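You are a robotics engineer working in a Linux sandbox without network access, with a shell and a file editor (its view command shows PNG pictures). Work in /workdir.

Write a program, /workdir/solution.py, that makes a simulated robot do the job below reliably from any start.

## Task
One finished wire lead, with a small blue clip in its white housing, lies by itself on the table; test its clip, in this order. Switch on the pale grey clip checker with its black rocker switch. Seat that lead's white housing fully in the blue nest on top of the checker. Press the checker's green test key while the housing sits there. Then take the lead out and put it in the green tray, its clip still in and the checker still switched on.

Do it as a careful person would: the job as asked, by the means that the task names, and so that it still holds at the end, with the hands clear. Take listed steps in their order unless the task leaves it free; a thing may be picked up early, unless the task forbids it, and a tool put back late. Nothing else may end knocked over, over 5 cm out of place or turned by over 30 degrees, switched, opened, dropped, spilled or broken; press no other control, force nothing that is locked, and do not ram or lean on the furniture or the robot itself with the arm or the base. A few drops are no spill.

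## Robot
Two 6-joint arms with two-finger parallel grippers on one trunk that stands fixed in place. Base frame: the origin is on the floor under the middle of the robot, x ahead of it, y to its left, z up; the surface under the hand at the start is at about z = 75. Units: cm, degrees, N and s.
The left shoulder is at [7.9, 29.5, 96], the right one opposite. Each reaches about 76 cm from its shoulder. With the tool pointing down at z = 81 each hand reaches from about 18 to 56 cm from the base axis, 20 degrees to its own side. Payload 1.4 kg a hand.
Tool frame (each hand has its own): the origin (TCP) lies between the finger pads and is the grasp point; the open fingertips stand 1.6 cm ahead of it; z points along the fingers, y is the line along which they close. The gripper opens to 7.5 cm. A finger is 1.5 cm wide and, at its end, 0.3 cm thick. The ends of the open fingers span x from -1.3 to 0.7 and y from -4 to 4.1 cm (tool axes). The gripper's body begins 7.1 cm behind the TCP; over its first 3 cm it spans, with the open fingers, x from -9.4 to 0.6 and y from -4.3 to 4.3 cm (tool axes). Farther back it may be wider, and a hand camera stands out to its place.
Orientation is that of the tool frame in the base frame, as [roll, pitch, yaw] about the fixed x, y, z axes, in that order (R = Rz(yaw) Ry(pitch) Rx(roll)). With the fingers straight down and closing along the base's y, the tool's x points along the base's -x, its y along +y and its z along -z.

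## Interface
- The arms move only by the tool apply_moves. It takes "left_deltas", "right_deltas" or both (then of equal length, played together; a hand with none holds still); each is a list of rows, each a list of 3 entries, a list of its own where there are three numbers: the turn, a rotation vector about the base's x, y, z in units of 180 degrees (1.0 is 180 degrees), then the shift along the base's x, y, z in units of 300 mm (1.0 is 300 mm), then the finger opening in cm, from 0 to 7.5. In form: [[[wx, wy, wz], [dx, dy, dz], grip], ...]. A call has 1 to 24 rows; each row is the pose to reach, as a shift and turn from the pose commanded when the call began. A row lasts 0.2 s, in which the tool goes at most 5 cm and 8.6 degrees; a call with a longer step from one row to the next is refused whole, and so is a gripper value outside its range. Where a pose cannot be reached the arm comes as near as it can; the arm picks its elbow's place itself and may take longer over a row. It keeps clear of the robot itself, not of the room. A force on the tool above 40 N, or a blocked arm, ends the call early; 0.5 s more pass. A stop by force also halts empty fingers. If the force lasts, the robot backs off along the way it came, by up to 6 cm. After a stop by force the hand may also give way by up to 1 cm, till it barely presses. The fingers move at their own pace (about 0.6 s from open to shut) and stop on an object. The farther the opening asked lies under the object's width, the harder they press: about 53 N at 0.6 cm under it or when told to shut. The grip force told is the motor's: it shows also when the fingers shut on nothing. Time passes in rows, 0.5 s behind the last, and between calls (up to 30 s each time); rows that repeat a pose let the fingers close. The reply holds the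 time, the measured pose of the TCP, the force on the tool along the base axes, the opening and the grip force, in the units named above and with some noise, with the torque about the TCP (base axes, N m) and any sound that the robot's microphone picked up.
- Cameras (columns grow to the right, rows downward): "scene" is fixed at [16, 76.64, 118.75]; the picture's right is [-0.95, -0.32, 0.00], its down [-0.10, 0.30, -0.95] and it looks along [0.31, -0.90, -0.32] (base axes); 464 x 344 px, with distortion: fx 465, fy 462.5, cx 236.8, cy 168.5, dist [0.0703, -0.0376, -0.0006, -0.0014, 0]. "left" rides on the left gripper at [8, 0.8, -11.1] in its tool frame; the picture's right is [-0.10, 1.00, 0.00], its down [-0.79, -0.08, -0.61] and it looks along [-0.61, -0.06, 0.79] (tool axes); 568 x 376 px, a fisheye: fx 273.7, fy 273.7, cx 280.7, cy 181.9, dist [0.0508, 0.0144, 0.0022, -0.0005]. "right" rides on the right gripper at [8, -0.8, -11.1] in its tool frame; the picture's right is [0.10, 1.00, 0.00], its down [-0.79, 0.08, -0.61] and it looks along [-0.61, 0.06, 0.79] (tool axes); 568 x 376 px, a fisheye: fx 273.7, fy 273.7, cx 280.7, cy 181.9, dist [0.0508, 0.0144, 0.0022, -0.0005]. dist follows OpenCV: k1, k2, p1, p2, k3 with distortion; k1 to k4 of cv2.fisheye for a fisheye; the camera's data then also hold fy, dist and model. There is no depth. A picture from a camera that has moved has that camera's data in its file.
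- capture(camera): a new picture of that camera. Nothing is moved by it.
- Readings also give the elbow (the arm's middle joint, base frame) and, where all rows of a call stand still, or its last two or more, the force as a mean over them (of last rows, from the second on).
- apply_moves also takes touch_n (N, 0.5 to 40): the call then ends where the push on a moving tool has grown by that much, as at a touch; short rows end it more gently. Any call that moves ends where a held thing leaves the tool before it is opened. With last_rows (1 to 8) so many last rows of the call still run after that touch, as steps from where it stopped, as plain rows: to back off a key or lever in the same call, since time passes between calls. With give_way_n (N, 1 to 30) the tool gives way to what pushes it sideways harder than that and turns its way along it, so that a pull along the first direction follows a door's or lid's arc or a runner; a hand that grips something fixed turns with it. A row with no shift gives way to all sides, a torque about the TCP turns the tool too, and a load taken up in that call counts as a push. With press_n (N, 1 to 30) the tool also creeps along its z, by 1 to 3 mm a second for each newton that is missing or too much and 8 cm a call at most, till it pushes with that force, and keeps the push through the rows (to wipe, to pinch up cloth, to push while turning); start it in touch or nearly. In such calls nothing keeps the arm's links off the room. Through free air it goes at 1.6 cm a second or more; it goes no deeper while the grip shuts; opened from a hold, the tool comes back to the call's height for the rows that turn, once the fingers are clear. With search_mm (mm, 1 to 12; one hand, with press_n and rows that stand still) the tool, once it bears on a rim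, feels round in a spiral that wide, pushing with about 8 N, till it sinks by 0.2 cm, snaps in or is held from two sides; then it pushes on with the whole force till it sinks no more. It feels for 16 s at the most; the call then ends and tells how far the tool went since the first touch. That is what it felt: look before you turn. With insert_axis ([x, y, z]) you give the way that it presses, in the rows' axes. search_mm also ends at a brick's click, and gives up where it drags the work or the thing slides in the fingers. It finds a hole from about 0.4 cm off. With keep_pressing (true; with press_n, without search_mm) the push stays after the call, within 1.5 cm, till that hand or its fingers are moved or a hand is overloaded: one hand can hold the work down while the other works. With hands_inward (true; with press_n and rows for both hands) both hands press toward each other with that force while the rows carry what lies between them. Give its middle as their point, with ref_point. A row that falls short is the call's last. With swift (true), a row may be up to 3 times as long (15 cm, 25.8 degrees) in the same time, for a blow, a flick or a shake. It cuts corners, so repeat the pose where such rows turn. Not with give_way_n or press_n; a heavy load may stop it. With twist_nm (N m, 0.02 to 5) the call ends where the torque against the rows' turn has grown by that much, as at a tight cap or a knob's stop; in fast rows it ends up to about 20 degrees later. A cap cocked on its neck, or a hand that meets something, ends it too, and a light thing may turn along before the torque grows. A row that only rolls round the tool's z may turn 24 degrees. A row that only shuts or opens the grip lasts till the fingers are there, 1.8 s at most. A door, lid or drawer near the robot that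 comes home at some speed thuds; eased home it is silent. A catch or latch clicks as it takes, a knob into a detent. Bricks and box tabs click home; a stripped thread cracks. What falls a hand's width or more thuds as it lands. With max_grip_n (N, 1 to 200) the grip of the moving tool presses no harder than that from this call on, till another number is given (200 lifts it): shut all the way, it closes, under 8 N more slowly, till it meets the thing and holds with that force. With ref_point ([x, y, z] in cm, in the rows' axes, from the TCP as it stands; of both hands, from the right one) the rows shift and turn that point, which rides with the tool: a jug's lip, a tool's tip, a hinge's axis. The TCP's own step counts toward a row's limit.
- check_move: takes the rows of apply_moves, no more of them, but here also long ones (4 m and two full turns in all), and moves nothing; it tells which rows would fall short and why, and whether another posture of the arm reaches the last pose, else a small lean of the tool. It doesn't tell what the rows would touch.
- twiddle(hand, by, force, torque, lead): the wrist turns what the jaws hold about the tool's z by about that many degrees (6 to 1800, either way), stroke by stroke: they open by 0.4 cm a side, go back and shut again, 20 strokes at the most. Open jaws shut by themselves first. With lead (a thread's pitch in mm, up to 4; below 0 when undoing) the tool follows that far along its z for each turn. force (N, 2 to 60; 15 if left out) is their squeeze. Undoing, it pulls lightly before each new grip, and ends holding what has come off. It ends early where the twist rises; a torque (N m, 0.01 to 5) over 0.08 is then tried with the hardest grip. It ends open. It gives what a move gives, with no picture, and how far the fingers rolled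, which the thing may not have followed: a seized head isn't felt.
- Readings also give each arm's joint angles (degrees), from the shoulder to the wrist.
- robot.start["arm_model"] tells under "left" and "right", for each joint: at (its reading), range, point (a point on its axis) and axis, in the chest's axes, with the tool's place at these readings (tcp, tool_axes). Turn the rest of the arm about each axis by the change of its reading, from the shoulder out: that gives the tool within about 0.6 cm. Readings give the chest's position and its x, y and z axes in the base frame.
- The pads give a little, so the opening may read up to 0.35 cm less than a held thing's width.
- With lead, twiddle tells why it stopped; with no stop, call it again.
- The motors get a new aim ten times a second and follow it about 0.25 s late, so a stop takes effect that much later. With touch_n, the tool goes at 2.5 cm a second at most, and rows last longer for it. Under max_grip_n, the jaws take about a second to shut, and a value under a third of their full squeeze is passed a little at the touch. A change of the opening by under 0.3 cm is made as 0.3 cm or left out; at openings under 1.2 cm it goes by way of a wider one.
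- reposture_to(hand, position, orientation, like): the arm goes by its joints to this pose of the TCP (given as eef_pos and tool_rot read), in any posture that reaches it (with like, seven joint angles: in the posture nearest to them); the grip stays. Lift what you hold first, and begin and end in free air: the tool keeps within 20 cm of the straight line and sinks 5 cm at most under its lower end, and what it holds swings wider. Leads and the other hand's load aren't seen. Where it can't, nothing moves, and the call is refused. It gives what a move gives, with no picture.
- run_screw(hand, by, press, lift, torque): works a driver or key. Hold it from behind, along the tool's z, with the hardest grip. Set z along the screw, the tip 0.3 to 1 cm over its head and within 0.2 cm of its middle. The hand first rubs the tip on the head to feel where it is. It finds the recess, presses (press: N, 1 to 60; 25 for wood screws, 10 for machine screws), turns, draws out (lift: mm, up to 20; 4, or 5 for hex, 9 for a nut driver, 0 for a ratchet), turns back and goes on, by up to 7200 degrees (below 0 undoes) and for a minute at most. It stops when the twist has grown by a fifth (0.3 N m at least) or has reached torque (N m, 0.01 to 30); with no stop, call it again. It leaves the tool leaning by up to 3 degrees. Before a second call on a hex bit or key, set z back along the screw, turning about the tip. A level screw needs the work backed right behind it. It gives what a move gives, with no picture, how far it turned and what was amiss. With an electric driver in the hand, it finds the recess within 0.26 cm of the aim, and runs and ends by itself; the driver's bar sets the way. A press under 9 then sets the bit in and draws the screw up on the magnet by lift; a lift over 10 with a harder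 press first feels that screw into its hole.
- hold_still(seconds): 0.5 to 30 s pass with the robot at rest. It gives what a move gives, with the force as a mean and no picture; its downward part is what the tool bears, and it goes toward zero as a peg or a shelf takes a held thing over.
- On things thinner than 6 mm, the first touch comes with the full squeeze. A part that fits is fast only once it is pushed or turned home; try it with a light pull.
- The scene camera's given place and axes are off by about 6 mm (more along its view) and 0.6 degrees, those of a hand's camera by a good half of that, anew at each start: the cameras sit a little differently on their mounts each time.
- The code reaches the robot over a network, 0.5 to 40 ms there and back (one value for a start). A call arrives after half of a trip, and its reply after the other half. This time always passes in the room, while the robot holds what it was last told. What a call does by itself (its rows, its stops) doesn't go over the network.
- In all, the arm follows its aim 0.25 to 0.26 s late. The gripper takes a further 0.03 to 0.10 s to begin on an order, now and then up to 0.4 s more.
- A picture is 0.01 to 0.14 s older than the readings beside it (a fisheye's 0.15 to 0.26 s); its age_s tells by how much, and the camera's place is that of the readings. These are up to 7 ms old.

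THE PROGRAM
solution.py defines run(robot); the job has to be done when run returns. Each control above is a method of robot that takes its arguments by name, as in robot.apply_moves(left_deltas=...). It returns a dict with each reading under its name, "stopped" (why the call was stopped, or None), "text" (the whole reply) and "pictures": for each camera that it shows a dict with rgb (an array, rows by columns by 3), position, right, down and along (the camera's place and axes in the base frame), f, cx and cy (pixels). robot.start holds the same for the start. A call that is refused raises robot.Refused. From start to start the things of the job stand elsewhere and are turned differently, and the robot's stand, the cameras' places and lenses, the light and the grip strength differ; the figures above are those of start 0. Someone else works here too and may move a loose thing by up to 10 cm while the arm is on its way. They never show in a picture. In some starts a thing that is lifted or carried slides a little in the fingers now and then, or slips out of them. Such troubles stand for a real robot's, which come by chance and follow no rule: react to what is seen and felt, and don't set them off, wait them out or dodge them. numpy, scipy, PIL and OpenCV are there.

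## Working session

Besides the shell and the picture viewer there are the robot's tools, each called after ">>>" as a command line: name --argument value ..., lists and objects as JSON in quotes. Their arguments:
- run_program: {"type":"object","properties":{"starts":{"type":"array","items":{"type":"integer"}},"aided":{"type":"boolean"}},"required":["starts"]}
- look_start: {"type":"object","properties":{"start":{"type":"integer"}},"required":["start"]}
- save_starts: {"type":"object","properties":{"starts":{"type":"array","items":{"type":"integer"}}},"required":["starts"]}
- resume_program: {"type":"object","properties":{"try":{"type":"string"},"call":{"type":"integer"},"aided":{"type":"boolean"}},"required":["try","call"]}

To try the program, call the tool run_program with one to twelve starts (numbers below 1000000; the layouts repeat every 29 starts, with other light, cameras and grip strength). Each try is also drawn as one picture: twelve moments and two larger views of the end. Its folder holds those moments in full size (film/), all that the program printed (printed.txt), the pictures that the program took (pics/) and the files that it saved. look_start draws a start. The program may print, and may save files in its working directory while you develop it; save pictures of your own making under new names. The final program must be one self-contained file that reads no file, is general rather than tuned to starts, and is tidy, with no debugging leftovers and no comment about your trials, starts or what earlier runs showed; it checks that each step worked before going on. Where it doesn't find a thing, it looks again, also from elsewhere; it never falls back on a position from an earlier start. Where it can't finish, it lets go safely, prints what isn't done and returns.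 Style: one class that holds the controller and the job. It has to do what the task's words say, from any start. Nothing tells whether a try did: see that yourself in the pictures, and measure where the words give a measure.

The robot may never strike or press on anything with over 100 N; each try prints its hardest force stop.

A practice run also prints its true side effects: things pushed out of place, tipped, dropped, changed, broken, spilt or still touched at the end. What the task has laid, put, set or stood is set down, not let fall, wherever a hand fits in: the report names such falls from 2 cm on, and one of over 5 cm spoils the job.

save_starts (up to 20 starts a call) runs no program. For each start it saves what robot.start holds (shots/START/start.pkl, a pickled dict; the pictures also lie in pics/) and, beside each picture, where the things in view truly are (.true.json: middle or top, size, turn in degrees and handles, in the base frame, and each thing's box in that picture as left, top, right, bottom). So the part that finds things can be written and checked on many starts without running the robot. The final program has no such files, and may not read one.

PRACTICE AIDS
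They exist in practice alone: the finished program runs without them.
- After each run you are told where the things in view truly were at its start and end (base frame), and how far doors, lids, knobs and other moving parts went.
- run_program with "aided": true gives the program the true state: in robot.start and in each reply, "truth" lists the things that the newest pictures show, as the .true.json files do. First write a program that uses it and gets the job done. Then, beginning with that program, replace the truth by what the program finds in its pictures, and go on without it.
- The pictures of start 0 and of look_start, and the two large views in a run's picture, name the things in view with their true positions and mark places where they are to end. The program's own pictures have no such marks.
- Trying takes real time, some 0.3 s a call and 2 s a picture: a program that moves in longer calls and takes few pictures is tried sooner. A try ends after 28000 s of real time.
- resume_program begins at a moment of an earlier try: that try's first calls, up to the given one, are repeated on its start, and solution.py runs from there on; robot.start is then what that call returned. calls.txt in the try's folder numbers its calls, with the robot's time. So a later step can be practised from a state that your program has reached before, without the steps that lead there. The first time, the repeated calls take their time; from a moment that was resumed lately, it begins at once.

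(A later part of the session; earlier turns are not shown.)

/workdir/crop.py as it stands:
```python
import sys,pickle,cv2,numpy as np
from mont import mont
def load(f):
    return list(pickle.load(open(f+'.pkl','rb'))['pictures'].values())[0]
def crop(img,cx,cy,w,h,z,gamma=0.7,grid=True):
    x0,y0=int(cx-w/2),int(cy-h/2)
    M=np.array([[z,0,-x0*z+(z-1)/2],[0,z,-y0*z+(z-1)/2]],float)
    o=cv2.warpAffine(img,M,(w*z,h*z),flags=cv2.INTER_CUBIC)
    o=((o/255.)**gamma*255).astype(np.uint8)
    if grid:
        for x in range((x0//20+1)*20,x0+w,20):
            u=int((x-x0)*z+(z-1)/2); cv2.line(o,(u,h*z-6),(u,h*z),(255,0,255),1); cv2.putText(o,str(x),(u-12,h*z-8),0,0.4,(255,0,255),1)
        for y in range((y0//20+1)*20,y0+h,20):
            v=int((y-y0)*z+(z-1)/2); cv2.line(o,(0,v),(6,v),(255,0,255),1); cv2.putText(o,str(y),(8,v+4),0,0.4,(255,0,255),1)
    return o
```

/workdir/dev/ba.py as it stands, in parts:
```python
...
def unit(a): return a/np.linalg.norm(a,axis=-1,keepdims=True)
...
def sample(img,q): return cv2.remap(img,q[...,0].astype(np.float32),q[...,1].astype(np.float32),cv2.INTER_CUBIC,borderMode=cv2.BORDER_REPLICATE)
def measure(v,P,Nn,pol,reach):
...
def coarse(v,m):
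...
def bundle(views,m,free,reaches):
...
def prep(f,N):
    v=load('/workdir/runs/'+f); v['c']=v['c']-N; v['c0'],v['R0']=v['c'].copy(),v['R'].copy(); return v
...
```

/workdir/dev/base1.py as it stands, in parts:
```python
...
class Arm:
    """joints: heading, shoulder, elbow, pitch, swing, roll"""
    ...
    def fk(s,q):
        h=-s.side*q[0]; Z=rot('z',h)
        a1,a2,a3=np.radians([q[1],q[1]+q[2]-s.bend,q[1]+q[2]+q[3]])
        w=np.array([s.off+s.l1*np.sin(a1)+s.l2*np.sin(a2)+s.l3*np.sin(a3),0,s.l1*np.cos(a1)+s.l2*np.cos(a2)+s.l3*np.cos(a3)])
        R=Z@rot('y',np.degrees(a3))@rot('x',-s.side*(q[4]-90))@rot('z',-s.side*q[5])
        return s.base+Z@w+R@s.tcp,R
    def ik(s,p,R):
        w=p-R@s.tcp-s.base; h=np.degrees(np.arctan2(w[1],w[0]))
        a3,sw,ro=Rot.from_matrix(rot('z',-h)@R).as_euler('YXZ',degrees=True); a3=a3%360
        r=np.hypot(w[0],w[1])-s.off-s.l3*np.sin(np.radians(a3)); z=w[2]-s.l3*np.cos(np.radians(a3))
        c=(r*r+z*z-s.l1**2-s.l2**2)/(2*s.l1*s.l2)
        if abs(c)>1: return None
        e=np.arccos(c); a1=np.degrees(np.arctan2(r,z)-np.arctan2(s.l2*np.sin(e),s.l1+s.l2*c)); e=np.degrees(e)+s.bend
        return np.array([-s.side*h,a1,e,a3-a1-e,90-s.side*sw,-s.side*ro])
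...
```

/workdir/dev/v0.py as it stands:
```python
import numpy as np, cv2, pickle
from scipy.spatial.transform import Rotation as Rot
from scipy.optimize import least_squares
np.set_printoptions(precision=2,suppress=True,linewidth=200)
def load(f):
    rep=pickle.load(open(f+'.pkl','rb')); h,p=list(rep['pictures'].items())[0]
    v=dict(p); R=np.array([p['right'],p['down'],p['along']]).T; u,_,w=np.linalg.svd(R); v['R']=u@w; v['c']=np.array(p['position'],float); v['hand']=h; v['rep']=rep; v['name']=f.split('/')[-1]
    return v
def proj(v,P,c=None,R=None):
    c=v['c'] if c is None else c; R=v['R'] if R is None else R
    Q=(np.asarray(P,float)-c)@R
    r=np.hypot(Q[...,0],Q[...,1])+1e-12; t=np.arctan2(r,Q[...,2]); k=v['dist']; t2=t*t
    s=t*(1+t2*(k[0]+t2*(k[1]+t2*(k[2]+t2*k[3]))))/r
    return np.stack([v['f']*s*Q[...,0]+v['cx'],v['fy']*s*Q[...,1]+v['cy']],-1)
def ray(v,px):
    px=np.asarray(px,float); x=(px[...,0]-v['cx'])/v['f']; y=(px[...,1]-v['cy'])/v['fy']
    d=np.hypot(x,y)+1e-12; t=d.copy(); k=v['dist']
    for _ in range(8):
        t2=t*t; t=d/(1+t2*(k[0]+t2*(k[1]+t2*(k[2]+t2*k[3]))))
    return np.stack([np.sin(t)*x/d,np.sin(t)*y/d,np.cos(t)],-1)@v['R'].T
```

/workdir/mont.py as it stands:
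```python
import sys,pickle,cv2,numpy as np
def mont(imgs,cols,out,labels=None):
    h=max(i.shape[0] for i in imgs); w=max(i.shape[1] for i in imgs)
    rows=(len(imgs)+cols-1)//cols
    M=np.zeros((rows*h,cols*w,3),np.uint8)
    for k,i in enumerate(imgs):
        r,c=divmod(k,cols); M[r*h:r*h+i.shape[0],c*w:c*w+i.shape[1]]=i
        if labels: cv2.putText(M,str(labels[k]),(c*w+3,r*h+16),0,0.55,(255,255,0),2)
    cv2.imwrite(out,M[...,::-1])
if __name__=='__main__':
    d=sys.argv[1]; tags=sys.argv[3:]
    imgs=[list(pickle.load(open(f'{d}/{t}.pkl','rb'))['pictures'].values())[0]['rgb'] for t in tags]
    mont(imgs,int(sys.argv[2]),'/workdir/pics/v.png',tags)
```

```bash
cd /workdir; cat > dev/cal.py <<'E'
from ba import *
import ba
M=pickle.load(open('/workdir/dev/M.pkl','rb')); N=np.array([57.7,-0.3,80.7]); allv=[]
for run in ('007_start17','007_start46'):
  for h in 'rl':
    views=[prep(f'{run}/{h}{i:02d}',N) for i in range(22)]
    prev=None
    for v in views:
        if prev is not None and prev['res']<.3:
            v['c']=v['c0']+v['R0']@prev['R0'].T@(prev['c']-prev['c0']); v['R']=v['R0']@prev['R0'].T@prev['R']
        coarse(v,M); bundle([v],M,[],[5,4,3,2,2]); prev=v
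    allv+=views
good=[v for v in allv if v['res']<.3]; print(len(good),len(allv))
bundle(good,M,[k for k in M if k not in('kx','ky','sb','kb')],[2,1.5,1.5])
print({k:round(float(x),3) for k,x in M.items()})
for v in allv: v.pop('rgb')
pickle.dump((M,allv),open('/workdir/dev/cal.pkl','wb'))
E
cd dev; time python3 cal.py
cat > cal2.py <<'E'
exec(open('/workdir/dev/base1.py').read())
from scipy.optimize import least_squares
M,allv=pickle.load(open('/workdir/dev/cal.pkl','rb')); N=np.array([57.7,-0.3,80.7])
d=pickle.load(open('/workdir/shots/17/start.pkl','rb'))
for g in range(4):
    vs=[v for v in allv[22*g:22*g+22] if v['res']<.3]; h=vs[0]['hand']; A=Arm(h,d['arm_model'][h],np.array(d['chest position']))
    for v in vs:
        r=v['rep']; p=np.array(r[h+'_eef_pos']); R=Rot.from_euler('xyz',r[h+'_tool_rot'],degrees=True).as_matrix()
        v['q']=A.ik(p,R); v['p']=p; v['Rt']=R; v['lc']=R.T@(v['c0']+N-p); v['lR']=R.T@v['R0']; v['dq']=v['q']-A.ik(*r['cmd'][h])
    print(h,'cam in tool',np.mean([v['lc'] for v in vs],0),np.std([v['lc'] for v in vs],0))
    def res(x,full):
        o=[]
        for v in vs:
            p,R=A.fk(v['q']+x[:6]); c=p+R@(v['lc']+x[6:9])+x[12:15]; Rc=Rot.from_rotvec(np.radians(x[15:18])).as_matrix()@R@Rot.from_rotvec(np.radians(x[9:12])).as_matrix()@v['lR']
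            o.append(np.r_[(v['c']+N-c)*10,Rot.from_matrix(v['R']@Rc.T).as_rotvec(degrees=True)*3])
        return np.array(o)
    for full in (0,1):
        pr=np.r_[[3]*6,[.3]*3,[.3]*3,[1 if full else 1e-3]*3,[1e-3]*3]
        r=least_squares(lambda x:np.r_[res(x,full).ravel(),x/pr],np.zeros(18),loss='soft_l1')
        o=res(r.x,full); print('  ',r.x[:15],'rms mm/deg',np.sqrt((o**2).mean(0))/[1,1,1,3,3,3])
    if g<2:
        for v,oo in zip(vs,o): print('     ',v['name'],v['q'].round(0),np.sign(v['dq']).astype(int),(oo/[1,1,1,3,3,3]).round(1))
E
python3 cal2.py
```

```text
86 88
{'nx': 1.491, 'ny': 1.587, 'top': -1.645, 'hx': 0.478, 'hy': 0.615, 'kr': 0.804, 'kz': -0.802, 'kx': -3.9, 'ky': -3.2, 'sx': -3.9, 'sy': 0.613, 'shx': 0.684, 'shy': 1.087, 'sz': 0.537, 'bx': -1.222, 'by': -3.155, 'bhx': 4.971, 'bhy': 6.461, 'bb': 0.469, 'lx0': -1.75, 'lx1': -0.282, 'lx2': 1.186, 'ly': -4.997, 'lr': 0.303, 'lz': -1.569, 'sb': 0.12, 'kb': 0.12}
right cam in tool [  7.96  -0.79 -11.03] [0.08 0.1  0.05]
   [ 0.7   0.44 -0.66  0.93  1.19 -4.44 -0.02 -0.02  0.09 -0.09 -0.22 -0.02 -0.    0.    0.  ] rms mm/deg [0.87 1.22 0.86 0.3  0.22 0.21]
   [ 0.16  1.36 -1.11  0.5   0.88 -4.82 -0.    0.02  0.12 -0.07 -0.27 -0.03 -0.42  0.3   0.53] rms mm/deg [0.71 1.17 0.56 0.26 0.26 0.18]
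      r00 [  30.   33.   93.   17.   74. -108.] [ 1 -1 -1  1  1  1] [ 0.5  0.1  0.8 -0.2  0.1 -0.1]
      r01 [  38.   52.   58.   54.   97. -107.] [-1 -1  1 -1 -1 -1] [ 2.1 -3.  -0.1  0.6 -0.1 -0.3]
      r02 [ 34.  42.  79.  26.  91. -87.] [ 1  1 -1  1  1 -1] [ 0.7  0.7 -0.5 -0.   0.2  0.1]
      r03 [ 27.  42.  77.  21.  74. -78.] [ 1  1  1  1  1 -1] [-0.   0.2 -0.6 -0.1 -0.   0.1]
      r05 [ 33.  40.  90.  -3.  91. -67.] [ 1  1  1 -1  1 -1] [ 0.2  0.2 -0.8  0.   0.3  0.2]
      r06 [ 26.  35. 100. -10.  79. -63.] [ 1  1 -1  1  1 -1] [-0.2  0.6 -0.1 -0.3  0.1  0.1]
      r07 [ 29.  35.  92.  -1.  90. -57.] [-1 -1  1 -1 -1 -1] [ 1.1 -1.9  0.3 -0.   0.2 -0.1]
      r09 [ 37.  44.  78.  20. 108. -56.] [ 1  1  1  1 -1 -1] [-1.1  2.4  0.4 -0.5 -0.2 -0.1]
      r11 [ 31.  37.  94.  -5.  98. -48.] [ 1  1 -1  1  1 -1] [-0.7  0.5 -0.1 -0.2  0.1  0.1]
      r12 [ 20.  37.  91.   2.  76. -32.] [ 1 -1  1 -1  1 -1] [ 0.   0.2  1.  -0.3  0.1  0.2]
      r13 [ 34.  63.  35.  50. 122. -22.] [-1 -1 -1  1 -1 -1] [ 0.1 -0.4 -0.3 -0.  -0.3 -0.3]
      r14 [ 27.  50.  60.  35.  99. -20.] [ 1  1 -1  1  1 -1] [-0.5  0.8 -0.8  0.  -0.1  0.1]
      r15 [ 22.  33. 100.  -2.  96.  -7.] [-1  1 -1  1 -1 -1] [-0.4  0.3 -0.9  0.1 -0.1  0.3]
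      r16 [ 34.  51.  60.  37. 125.  -4.] [-1 -1  1 -1 -1 -1] [ 0.4 -0.9  0.5  0.1 -0.1 -0.2]
      r17 [19. 56. 49. 49. 91.  2.] [ 1 -1 -1 -1  1 -1] [ 0.   0.9  0.2  0.1 -0.3  0. ]
      r18 [21. 56. 45. 51. 70. 21.] [-1 -1  1 -1  1 -1] [ 0.2 -1.3 -0.5 -0.2 -0.5 -0.3]
      r19 [15. 43. 92. -7. 54. 63.] [ 1  1 -1  1  1 -1] [-0.6  0.4  0.3 -0.3  0.2  0.2]
      r20 [ 19.  37. 102. -13.  73.  72.] [-1  1 -1  1 -1 -1] [-0.4 -1.   0.4 -0.4  0.1 -0.3]
      r21 [ 25.  60.  38.  58. 104. 109.] [-1 -1  1 -1 -1 -1] [-0.6 -0.9  0.7  0.2 -0.7 -0. ]
left cam in tool [  8.01   0.8  -11.04] [0.03 0.03 0.02]
   [ 0.6  -0.98  1.69 -1.52  0.97 -2.44 -0.24  0.16  0.23 -0.04 -0.38 -0.02 -0.    0.    0.  ] rms mm/deg [0.61 0.9  1.21 0.19 0.2  0.17]
   [ 0.26  0.29  0.76 -1.86  0.83 -2.65 -0.21  0.14  0.38  0.02 -0.49 -0.01 -0.54 -0.01  0.65] rms mm/deg [0.54 0.9  0.74 0.16 0.23 0.16]
      l00 [  33.   37.   85.   16.   70. -102.] [ 1 -1  1  1  1  1] [-0.6  0.2  0.3 -0.1  0.2  0.1]
      l01 [ 27.  38.  93.  -1.  61. -85.] [ 1 -1 -1  1  1 -1] [-0.6 -0.5  0.6 -0.   0.2 -0. ]
      l02 [ 43.  57.  54.  25. 108. -74.] [-1 -1  1 -1 -1 -1] [ 0.7  0.4  0.3 -0.   0.1 -0. ]
      l03 [ 50.  57.  63.  15. 130. -71.] [-1 -1  1 -1 -1 -1] [-0.9 -1.4 -2.2  0.2 -0.7 -0.1]
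      l04 [ 38.  54.  58.  31.  93. -64.] [ 1  1  1 -1  1 -1] [-0.2 -1.4 -0.4  0.   0.2 -0.2]
      l05 [ 22.  45.  83.   2.  57. -59.] [ 1  1 -1  1  1 -1] [-0.   0.   0.6  0.   0.3  0. ]
      l06 [ 44.  62.  44.  34. 114. -59.] [-1 -1  1 -1 -1 -1] [ 1.1  0.9 -0.1 -0.2  0.1  0.1]
      l07 [ 24.  39.  99. -20.  65. -54.] [ 1  1 -1  1  1 -1] [ 0.2 -0.3  0.2  0.   0.4 -0.2]
      l08 [ 33.  37. 105. -25.  84. -53.] [-1  1 -1 -1 -1 -1] [ 0.5  1.9  0.5  0.2  0.1 -0.1]
      l09 [ 35.  38.  93.  -6.  96. -53.] [-1 -1  1 -1 -1 -1] [ 0.5  1.1  0.8 -0.  -0.  -0. ]
      l10 [ 35.  51.  58.  32.  93. -44.] [-1 -1  1 -1  1 -1] [-0.5  1.2  1.8  0.  -0.1  0.2]
      l11 [ 40.  45.  84.  -2. 110. -37.] [-1  1 -1  1 -1 -1] [ 0.2  0.5 -0.   0.3 -0.1  0.1]
      l12 [ 41.  45.  97. -30. 123. -33.] [-1  1 -1  1 -1 -1] [ 0.6  0.1 -0.9  0.2 -0.3 -0. ]
      l13 [ 36.  38. 102. -22. 104. -30.] [ 1  1 -1 -1  1 -1] [-0.6 -0.5  0.1  0.2 -0.1 -0.2]
      l14 [ 42.  42.  81.  11. 118. -27.] [-1 -1  1 -1 -1 -1] [ 0.3  0.2 -0.3 -0.  -0.2  0.2]
      l15 [ 39.  36. 107. -30. 117. -26.] [ 1  1 -1  1  1 -1] [-0.4 -1.2  0.1  0.2  0.  -0.4]
      l16 [ 44.  61.  47.  33. 133. -22.] [-1 -1  1 -1 -1 -1] [ 0.5  0.1 -0.5  0.1 -0.3  0.1]
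      l17 [36. 61. 41. 47. 88. -4.] [ 1  1 -1  1  1 -1] [-0.2 -0.2 -0.5  0.2 -0.1  0.1]
      l18 [ 35.  47.  71.  27. 110.   7.] [ 1  1 -1  1 -1 -1] [-0.4 -1.  -0.2 -0.1 -0.  -0.1]
      l19 [ 34.  44.  76.  26. 115.  20.] [ 1  1 -1  1 -1 -1] [-0.7 -0.9 -0.3 -0.2  0.  -0.1]
      l20 [ 39.  36.  97.   2. 119.  30.] [-1  1 -1  1 -1 -1] [ 0.4  1.6 -0.6  0.1  0.   0. ]
      l21 [ 40.  50.  62.  46. 134.  37.] [-1 -1 -1  1 -1 -1] [ 0.2  0.   0.2 -0.3 -0.1  0.3]
right cam in tool [  8.    -0.74 -11.15] [0.09 0.06 0.04]
   [ 0.61  0.77 -1.25  1.13  1.06 -4.34 -0.04 -0.03  0.01 -0.2  -0.2  -0.03  0.    0.    0.  ] rms mm/deg [1.09 1.43 2.07 0.43 0.33 0.35]
   [ 0.19  1.55 -1.06  0.23  0.78 -4.63 -0.01  0.01  0.01 -0.14 -0.25 -0.03 -0.23  0.28  0.68] rms mm/deg [0.71 1.39 2.03 0.41 0.33 0.32]
left cam in tool [  8.06   0.83 -11.07] [0.03 0.03 0.02]
   [ 0.66 -0.86  1.45 -1.36  1.07 -2.52  0.49  0.13 -0.45 -0.32  0.19 -0.01 -0.   -0.    0.  ] rms mm/deg [0.68 0.99 1.17 0.23 0.19 0.15]
   [ 0.11  0.31  0.52 -1.62  0.83 -2.85  0.52  0.12 -0.3  -0.22  0.04 -0.   -0.63 -0.18  0.56] rms mm/deg [0.6  0.92 0.76 0.19 0.23 0.14]
real	3m5.070s
user	3m2.440s
sys	0m1.962s
```

```bash
cd /workdir
python3 - <<'E'
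import sys; sys.path[:0]=['/workdir','/workdir/dev']
from v0 import *
from crop import crop; from mont import mont
out=[]
for f,w in [('004_start2/a0',7.5),('004_start2/a6',7.5),('004_start2/a5',1.0)]:
    v=load('/workdir/runs/'+f); h=v['hand']; s=1 if h=='left' else -1
    r=np.array([-.1*s,1,0]); a=np.array([-.61,-.06*s,.79]); r/=np.linalg.norm(r); a-=r*(a@r); a/=np.linalg.norm(a)
    v['c']=np.array([8,.8*s,-11.1]); v['R']=np.array([r,np.cross(a,r),a]).T
    for sg in(-1,1):
        c=proj(v,[0,sg*w/2,0]); o=crop(v['rgb'],c[0],c[1],70,90,6,gamma=.5); x0=np.array([int(c[0]-35),int(c[1]-45)])
        for P in [[.7,sg*w/2,1.6],[0,sg*w/2,1.6],[0,sg*w/2,0],[.7,sg*w/2,0],[.7,sg*(w/2+.3),1.6]]:
            p=proj(v,P); cv2.circle(o,tuple(((p-x0)*6+2.5).round().astype(int)),2,(255,0,0),-1)
        if w>2 or sg>0: out.append(o)
mont(out,5,'/workdir/pics/v.png')
d=pickle.load(open('/workdir/shots/3/start.pkl','rb'))
for s in range(4):
  d=pickle.load(open(f'/workdir/shots/{s}/start.pkl','rb'))
  for h in('left','right'):
    p=d['pictures'][h]; R=Rot.from_euler('xyz',d[h+'_tool_rot'],degrees=True).as_matrix()
    print(h,R.T@(p['position']-np.array(d[h+'_eef_pos'])),(R.T@p['right']*100),R.T@p['along']*100,p['f'],p['cx'],p['cy'],p['dist'])
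import json
for t in json.load(open('/workdir/shots/3/pics/000_scene.true.json'))['things']: print(t['name'],t.get('centre'),t.get('size'),t.get('yaw'))
E
```

```text
left [  7.98   0.75 -11.09] [-9.74 99.52 -0.08] [-60.99  -5.9   79.02] 273.7 280.7 181.9 [ 0.05  0.01  0.   -0.  ]
right [  8.08  -0.67 -11.12] [ 9.75 99.53 -0.04] [-61.02   6.02  78.99] 273.7 280.7 181.9 [ 0.05  0.01  0.   -0.  ]
left [  8.09   0.75 -11.09] [-9.66 99.53  0.18] [-60.96  -6.07  79.04] 273.7 280.7 181.9 [ 0.05  0.01  0.   -0.  ]
right [  7.89  -0.85 -11.13] [ 9.84 99.52  0.08] [-60.84   5.95  79.15] 273.7 280.7 181.9 [ 0.05  0.01  0.   -0.  ]
left [  7.98   0.83 -11.11] [-9.78 99.53  0.03] [-60.92  -6.01  79.08] 273.7 280.7 181.9 [ 0.05  0.01  0.   -0.  ]
right [  8.15  -0.69 -11.14] [ 9.61 99.54  0.05] [-60.89   5.82  79.11] 273.7 280.7 181.9 [ 0.05  0.01  0.   -0.  ]
left [  8.07   0.79 -11.09] [-9.94 99.51 -0.05] [-60.79  -6.02  79.17] 273.7 280.7 181.9 [ 0.05  0.01  0.   -0.  ]
right [  8.03  -0.87 -11.11] [ 9.57 99.54 -0.01] [-60.77   5.84  79.21] 273.7 280.7 181.9 [ 0.05  0.01  0.   -0.  ]
checker power switch [63.8, -4.7, 79.1] None None
finished wire lead [44.2, -13.0, 75.4] [1.1, 0.8, 2.4] -90.0
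checker nest None [1.2, 0.9] -90.0
checker test key [63.8, -8.5, 79.4] None None
pass tray [67.6, 10.5, 76.4] [16.6, 8.5, 2.6] -66.0
rework tray [55.3, -12.7, 76.3] [16.6, 8.5, 2.6] -90.0
flexible wire lead [62.5, 25.9, 78.3] [1.1, 0.8, 2.4] 122.0
parts scale tare button [53.9, -36.4, 76.9] None None
banded lead hank [66.1, 29.2, 76.9] [15.6, 21.9, 3.8] -90.0
flexible wire lead [65.1, 26.0, 77.5] [1.1, 0.8, 2.4] 135.0
flexible wire lead [59.1, 38.6, 75.4] [1.1, 0.8, 2.4] 80.0
parts scale [62.5, -30.9, 75.9] [17.0, 22.0, 1.8] -90.0
```

View /workdir/pics/v.png

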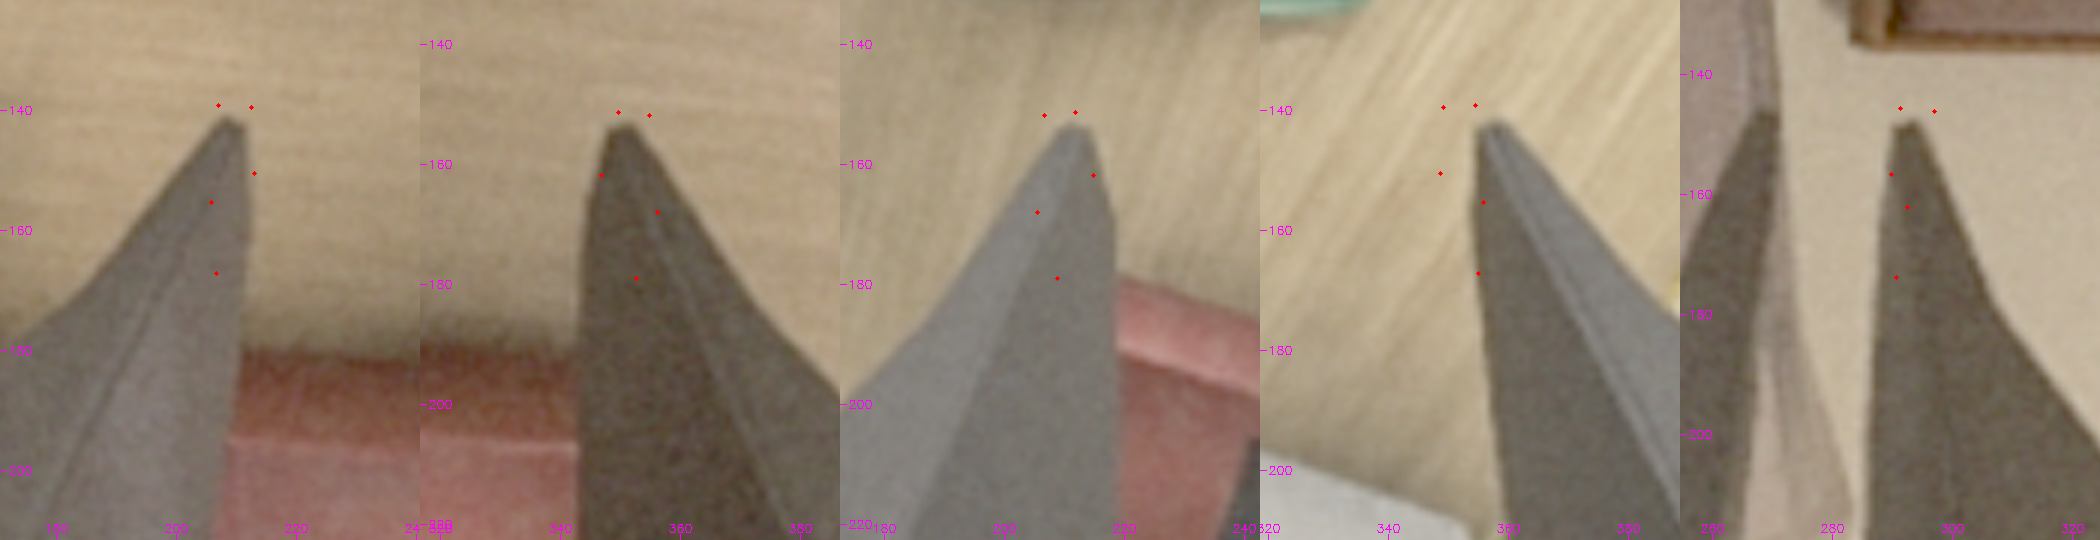

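```bash
cd /workdir/dev; cat > fing.py <<'E'
from ba import *
def mk(s,h):
    d=pickle.load(open(f'/workdir/shots/{s}/start.pkl','rb')); v=dict(d['pictures'][h]); sg=1 if h=='left' else -1
    r=unit(np.array([-.0975*sg,.9952,0])); a=np.array([-.609,-.0597*sg,.791]); a=unit(a-r*(a@r))
    v['c']=np.array([8,.8*sg,-11.1]); v['R']=np.array([r,np.cross(a,r),a]).T; v['c0']=v['c'].copy(); v['hand']=h; v['w']=d[h+'_gripper_width']
    return v
def fm(m,eye):
    P=[];Nn=[]
    for s in(-1,1):
        A=np.array([m['xa'],s*m['g'],1.6]);B=np.array([m['xb'],s*m['g'],1.6]);C=np.array([m['xb']-1.5*m['sl'],s*m['g'],.1]);Ao=A+[0,s*m['t0'],0];D=np.array([m['xa']+.05,s*(m['g']+m['t1']),-1.2])
        mid=np.array([0,s*(m['g']+.4),0])
        for a,b,n,lo,hi in((A,Ao,3,.35,.65),(A,B,4,.3,.8),(B,C,6,.2,1),(Ao,D,8,.15,.9)):
            p=a+np.linspace(lo,hi,n)[:,None]*(b-a); nn=unit(np.cross(b-a,p-eye)); nn*=np.sign(((p-mid)*nn).sum(1))[:,None]; P.append(p);Nn.append(nn)
    return np.vstack(P),np.vstack(Nn)
m=dict(xa=.5,xb=-.35,sl=1.1,t0=.27,t1=1.2,g=3.75)
V=[mk(s,h) for s in range(29) for h in('left','right')]
for v in V:
    im=np.log(cv2.GaussianBlur(v['rgb'].astype(np.float32).mean(2),(0,0),1)+10); best=(-9,)
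    for dz in(-.8,-.4,0,.4,.8):
        c=v['c']+dz*v['R'][:,2]; P,Nn=fm(m,c); u=proj(v,P,c); n=unit(proj(v,P+.02*Nn,c)-u)
        sh=np.stack(np.meshgrid(np.arange(-16,17),np.arange(-16,17)),-1).reshape(-1,2); q=u[None]+sh[:,None]
        sc=np.clip(sample(im,q+1.5*n)-sample(im,q-1.5*n),-.3,.5).sum(1)
        if sc.max()>best[0]: best=(sc.max(),c-v['R'][:,:2]@sh[sc.argmax()]*14.8/273.7)
    v['c']=best[1]
for free in (['xa','xb','sl','t0','t1'],['xa','xb','sl','t0','t1','g']):
  for reach in(3,2,1.5,1.5):
    obs=[measure(v,*fm(m,v['c']),np.ones(42),reach) for v in V]
    def rv(v,o,mm,x): return ((proj(v,fm(mm,v['c']+x)[0],v['c']+x)-o[0])*o[1]).sum(1)*o[2]
    for it in range(3):
        nf=len(free);H=np.zeros((nf+3*58,)*2);g=np.zeros(len(H));rs=[]
        for i,(v,o) in enumerate(zip(V,obs)):
            r=rv(v,o,m,0);J=np.array([(rv(v,o,{**m,k:m[k]+1e-3},0)-r)/1e-3 for k in free]+[(rv(v,o,m,1e-3*e)-r)/1e-3 for e in np.eye(3)]).T
            w=1/(1+(r/.4)**2)/.3**2;idx=np.r_[np.arange(nf),nf+3*i+np.arange(3)];H[np.ix_(idx,idx)]+=J.T@(J*w[:,None]);g[idx]+=J.T@(w*r);rs.append(r)
            H[idx[nf:],idx[nf:]]+=1/.3**2;g[idx[nf:]]+=(v['c']-v['c0'])/.3**2
        d=-np.linalg.solve(H,g)
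        for k,dd in zip(free,d): m[k]+=dd
        for i,v in enumerate(V): v['c']=v['c']+d[nf+3*i:nf+3*i+3]
  D=np.array([v['c']-v['c0'] for v in V]);print({k:round(float(x),3) for k,x in m.items()},'mean',D[::2].mean(0),D[1::2].mean(0),'std',D.std(0),'max',np.abs(D).max(0),'res',np.median(np.abs(rs)))
print(np.median(rs,0).round(1)); print('start17',D[34],D[35], set(v['w'] for v in V))
E
python3 fing.py
cat > cal3.py <<'E'
exec(open('/workdir/dev/base1.py').read())
from scipy.optimize import least_squares
M,allv=pickle.load(open('/workdir/dev/cal.pkl','rb')); N=np.array([57.7,-0.3,80.7])
d=pickle.load(open('/workdir/shots/17/start.pkl','rb'))
for g in range(4):
    vs=[v for v in allv[22*g:22*g+22] if v['res']<.3]; h=vs[0]['hand']; A=Arm(h,d['arm_model'][h],np.array(d['chest position']))
    for v in vs:
        r=v['rep']; p=np.array(r[h+'_eef_pos']); R=Rot.from_euler('xyz',r[h+'_tool_rot'],degrees=True).as_matrix()
        v['q']=A.ik(p,R); v['qj']=np.array(r[h+'_joint angles'])[[0,1,3,4,5,6]]; v['lc']=R.T@(v['c0']+N-p); v['lR']=R.T@v['R0']; v['dq']=v['q']-A.ik(*r['cmd'][h])
    if g==0: print(np.array([np.r_[v['lc'],v['q']-v['qj'],v['dq']] for v in vs[:8]]))
    lc=np.median([v['lc'] for v in vs],0)
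    def res(x):
        o=[]
        for v in vs:
            q=v['q']; a1,a2,a3=np.radians([q[1],q[1]+q[2]-13.76,q[1]+q[2]+q[3]])
            t4=np.sin(a3)*16; t3=t4+25*np.sin(a2)*1.2; t2=t3+26*np.sin(a1)*1.8
            fl=np.array([0,t2*x[12],t3*x[13],t4*x[14],0,0])/50+np.tanh(v['dq']/.2)*np.array([x[15],x[16],x[16],x[16],x[17],x[18]])
            p,R=A.fk(q+x[:6]+fl); c=p+R@(lc+x[6:9]); Rc=R@Rot.from_rotvec(np.radians(x[9:12])).as_matrix()@v['lR']
            o.append(np.r_[(v['c']+N-c)*10,Rot.from_matrix(v['R']@Rc.T).as_rotvec(degrees=True)*3])
        return np.array(o)
    pr=np.r_[[3]*6,[.3]*3,[.3]*3,[2]*3,[1]*4]
    r=least_squares(lambda x:np.r_[res(x).ravel()*2,x/pr],np.zeros(19),loss='soft_l1')
    o=res(r.x); print(h,r.x,'rms',np.sqrt((o**2).mean(0))/[1,1,1,3,3,3])
E
python3 cal3.py
```

```text
{'xa': 0.589, 'xb': -0.521, 'sl': 0.883, 't0': 0.298, 't1': 0.747, 'g': 3.75} mean [0.04 0.03 0.05] [-0.04  0.05 -0.02] std [0.29 0.24 0.33] max [0.67 0.72 0.77] res 0.09686540408974928
{'xa': 0.589, 'xb': -0.519, 'sl': 0.882, 't0': 0.298, 't1': 0.747, 'g': 3.749} mean [0.04 0.03 0.06] [-0.04  0.05 -0.02] std [0.29 0.24 0.33] max [0.67 0.71 0.77] res 0.09432925286996673
[ 0.  -0.1 -0.2  0.   0.   0.   0.   0.   0.   0.   0.   0.   0.  -0.  -0.   0.   0.   0.   0.   0.   0.   0.2  0.  -0.   0.1  0.   0.   0.   0.  -0.  -0.  -0.1  0.   0.   0.   0.  -0.  -0.   0.
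 -0.  -0.  -0. ]
start17 [-0.36  0.28  0.12] [-0.34  0.65  0.36] {7.51, 7.49, 7.5}
[[  8.02  -0.95 -11.02  -0.05  -0.05   0.05  -0.12  -0.03   0.02   0.15  -0.65  -0.45   0.48   0.27   0.32]
 [  8.02  -0.95 -11.11  -0.05  -0.07   0.13  -0.01  -0.09  -0.03  -0.15  -0.87   0.73  -0.51  -0.29  -0.23]
 [  7.95  -0.93 -11.06  -0.02  -0.05   0.12  -0.05  -0.03  -0.06   0.18   0.95  -0.38   0.55   0.47  -0.56]
 [  7.97  -0.9  -10.98   0.01  -0.13   0.11  -0.     0.11   0.01   0.31   0.97   0.11   0.5    0.71  -0.19]
 [  7.93  -0.84 -10.99  -0.04  -0.05  -0.03   0.     0.02  -0.01   0.36   1.05   0.17  -0.1    0.42  -0.51]
 [  7.94  -0.86 -11.     0.02   0.02  -0.06   0.02   0.08   0.05   0.32   1.22  -0.76   0.42   0.58  -0.15]
 [  7.91  -0.82 -11.     0.01  -0.04   0.04   0.06  -0.02   0.03  -0.19  -0.74   0.44  -0.54  -0.22  -0.47]
 [  7.89  -0.87 -11.07  -0.06  -0.13   0.14  -0.14  -0.03  -0.04   0.14   0.67   0.24   0.06  -0.03  -0.04]]
right [ 0.79  0.12  0.15  0.55  1.28 -4.3   0.16  0.01 -0.04 -0.11 -0.23 -0.03  0.55 -2.17  3.72  0.21  0.03  0.1   0.07] rms [0.77 0.79 0.67 0.26 0.21 0.15]
left [ 0.6  -2.42  3.19 -1.5   1.05 -2.26 -0.21  0.15  0.11 -0.04 -0.53 -0.01  1.23 -2.6   1.21  0.14  0.03  0.05  0.18] rms [0.49 0.52 0.69 0.18 0.21 0.13]
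right [ 0.76 -0.13  0.06  0.59  1.15 -4.14  0.11 -0.09 -0.03 -0.19 -0.23 -0.01  0.68 -1.84  3.04  0.21  0.03  0.11  0.09] rms [0.78 1.2  2.08 0.43 0.36 0.29]
left [ 0.58 -2.25  2.27 -1.27  1.07 -2.39  0.45  0.13 -0.58 -0.35  0.08 -0.    1.18 -1.55  0.38  0.16  0.03  0.04  0.16] rms [0.54 0.71 0.63 0.22 0.19 0.13]
```

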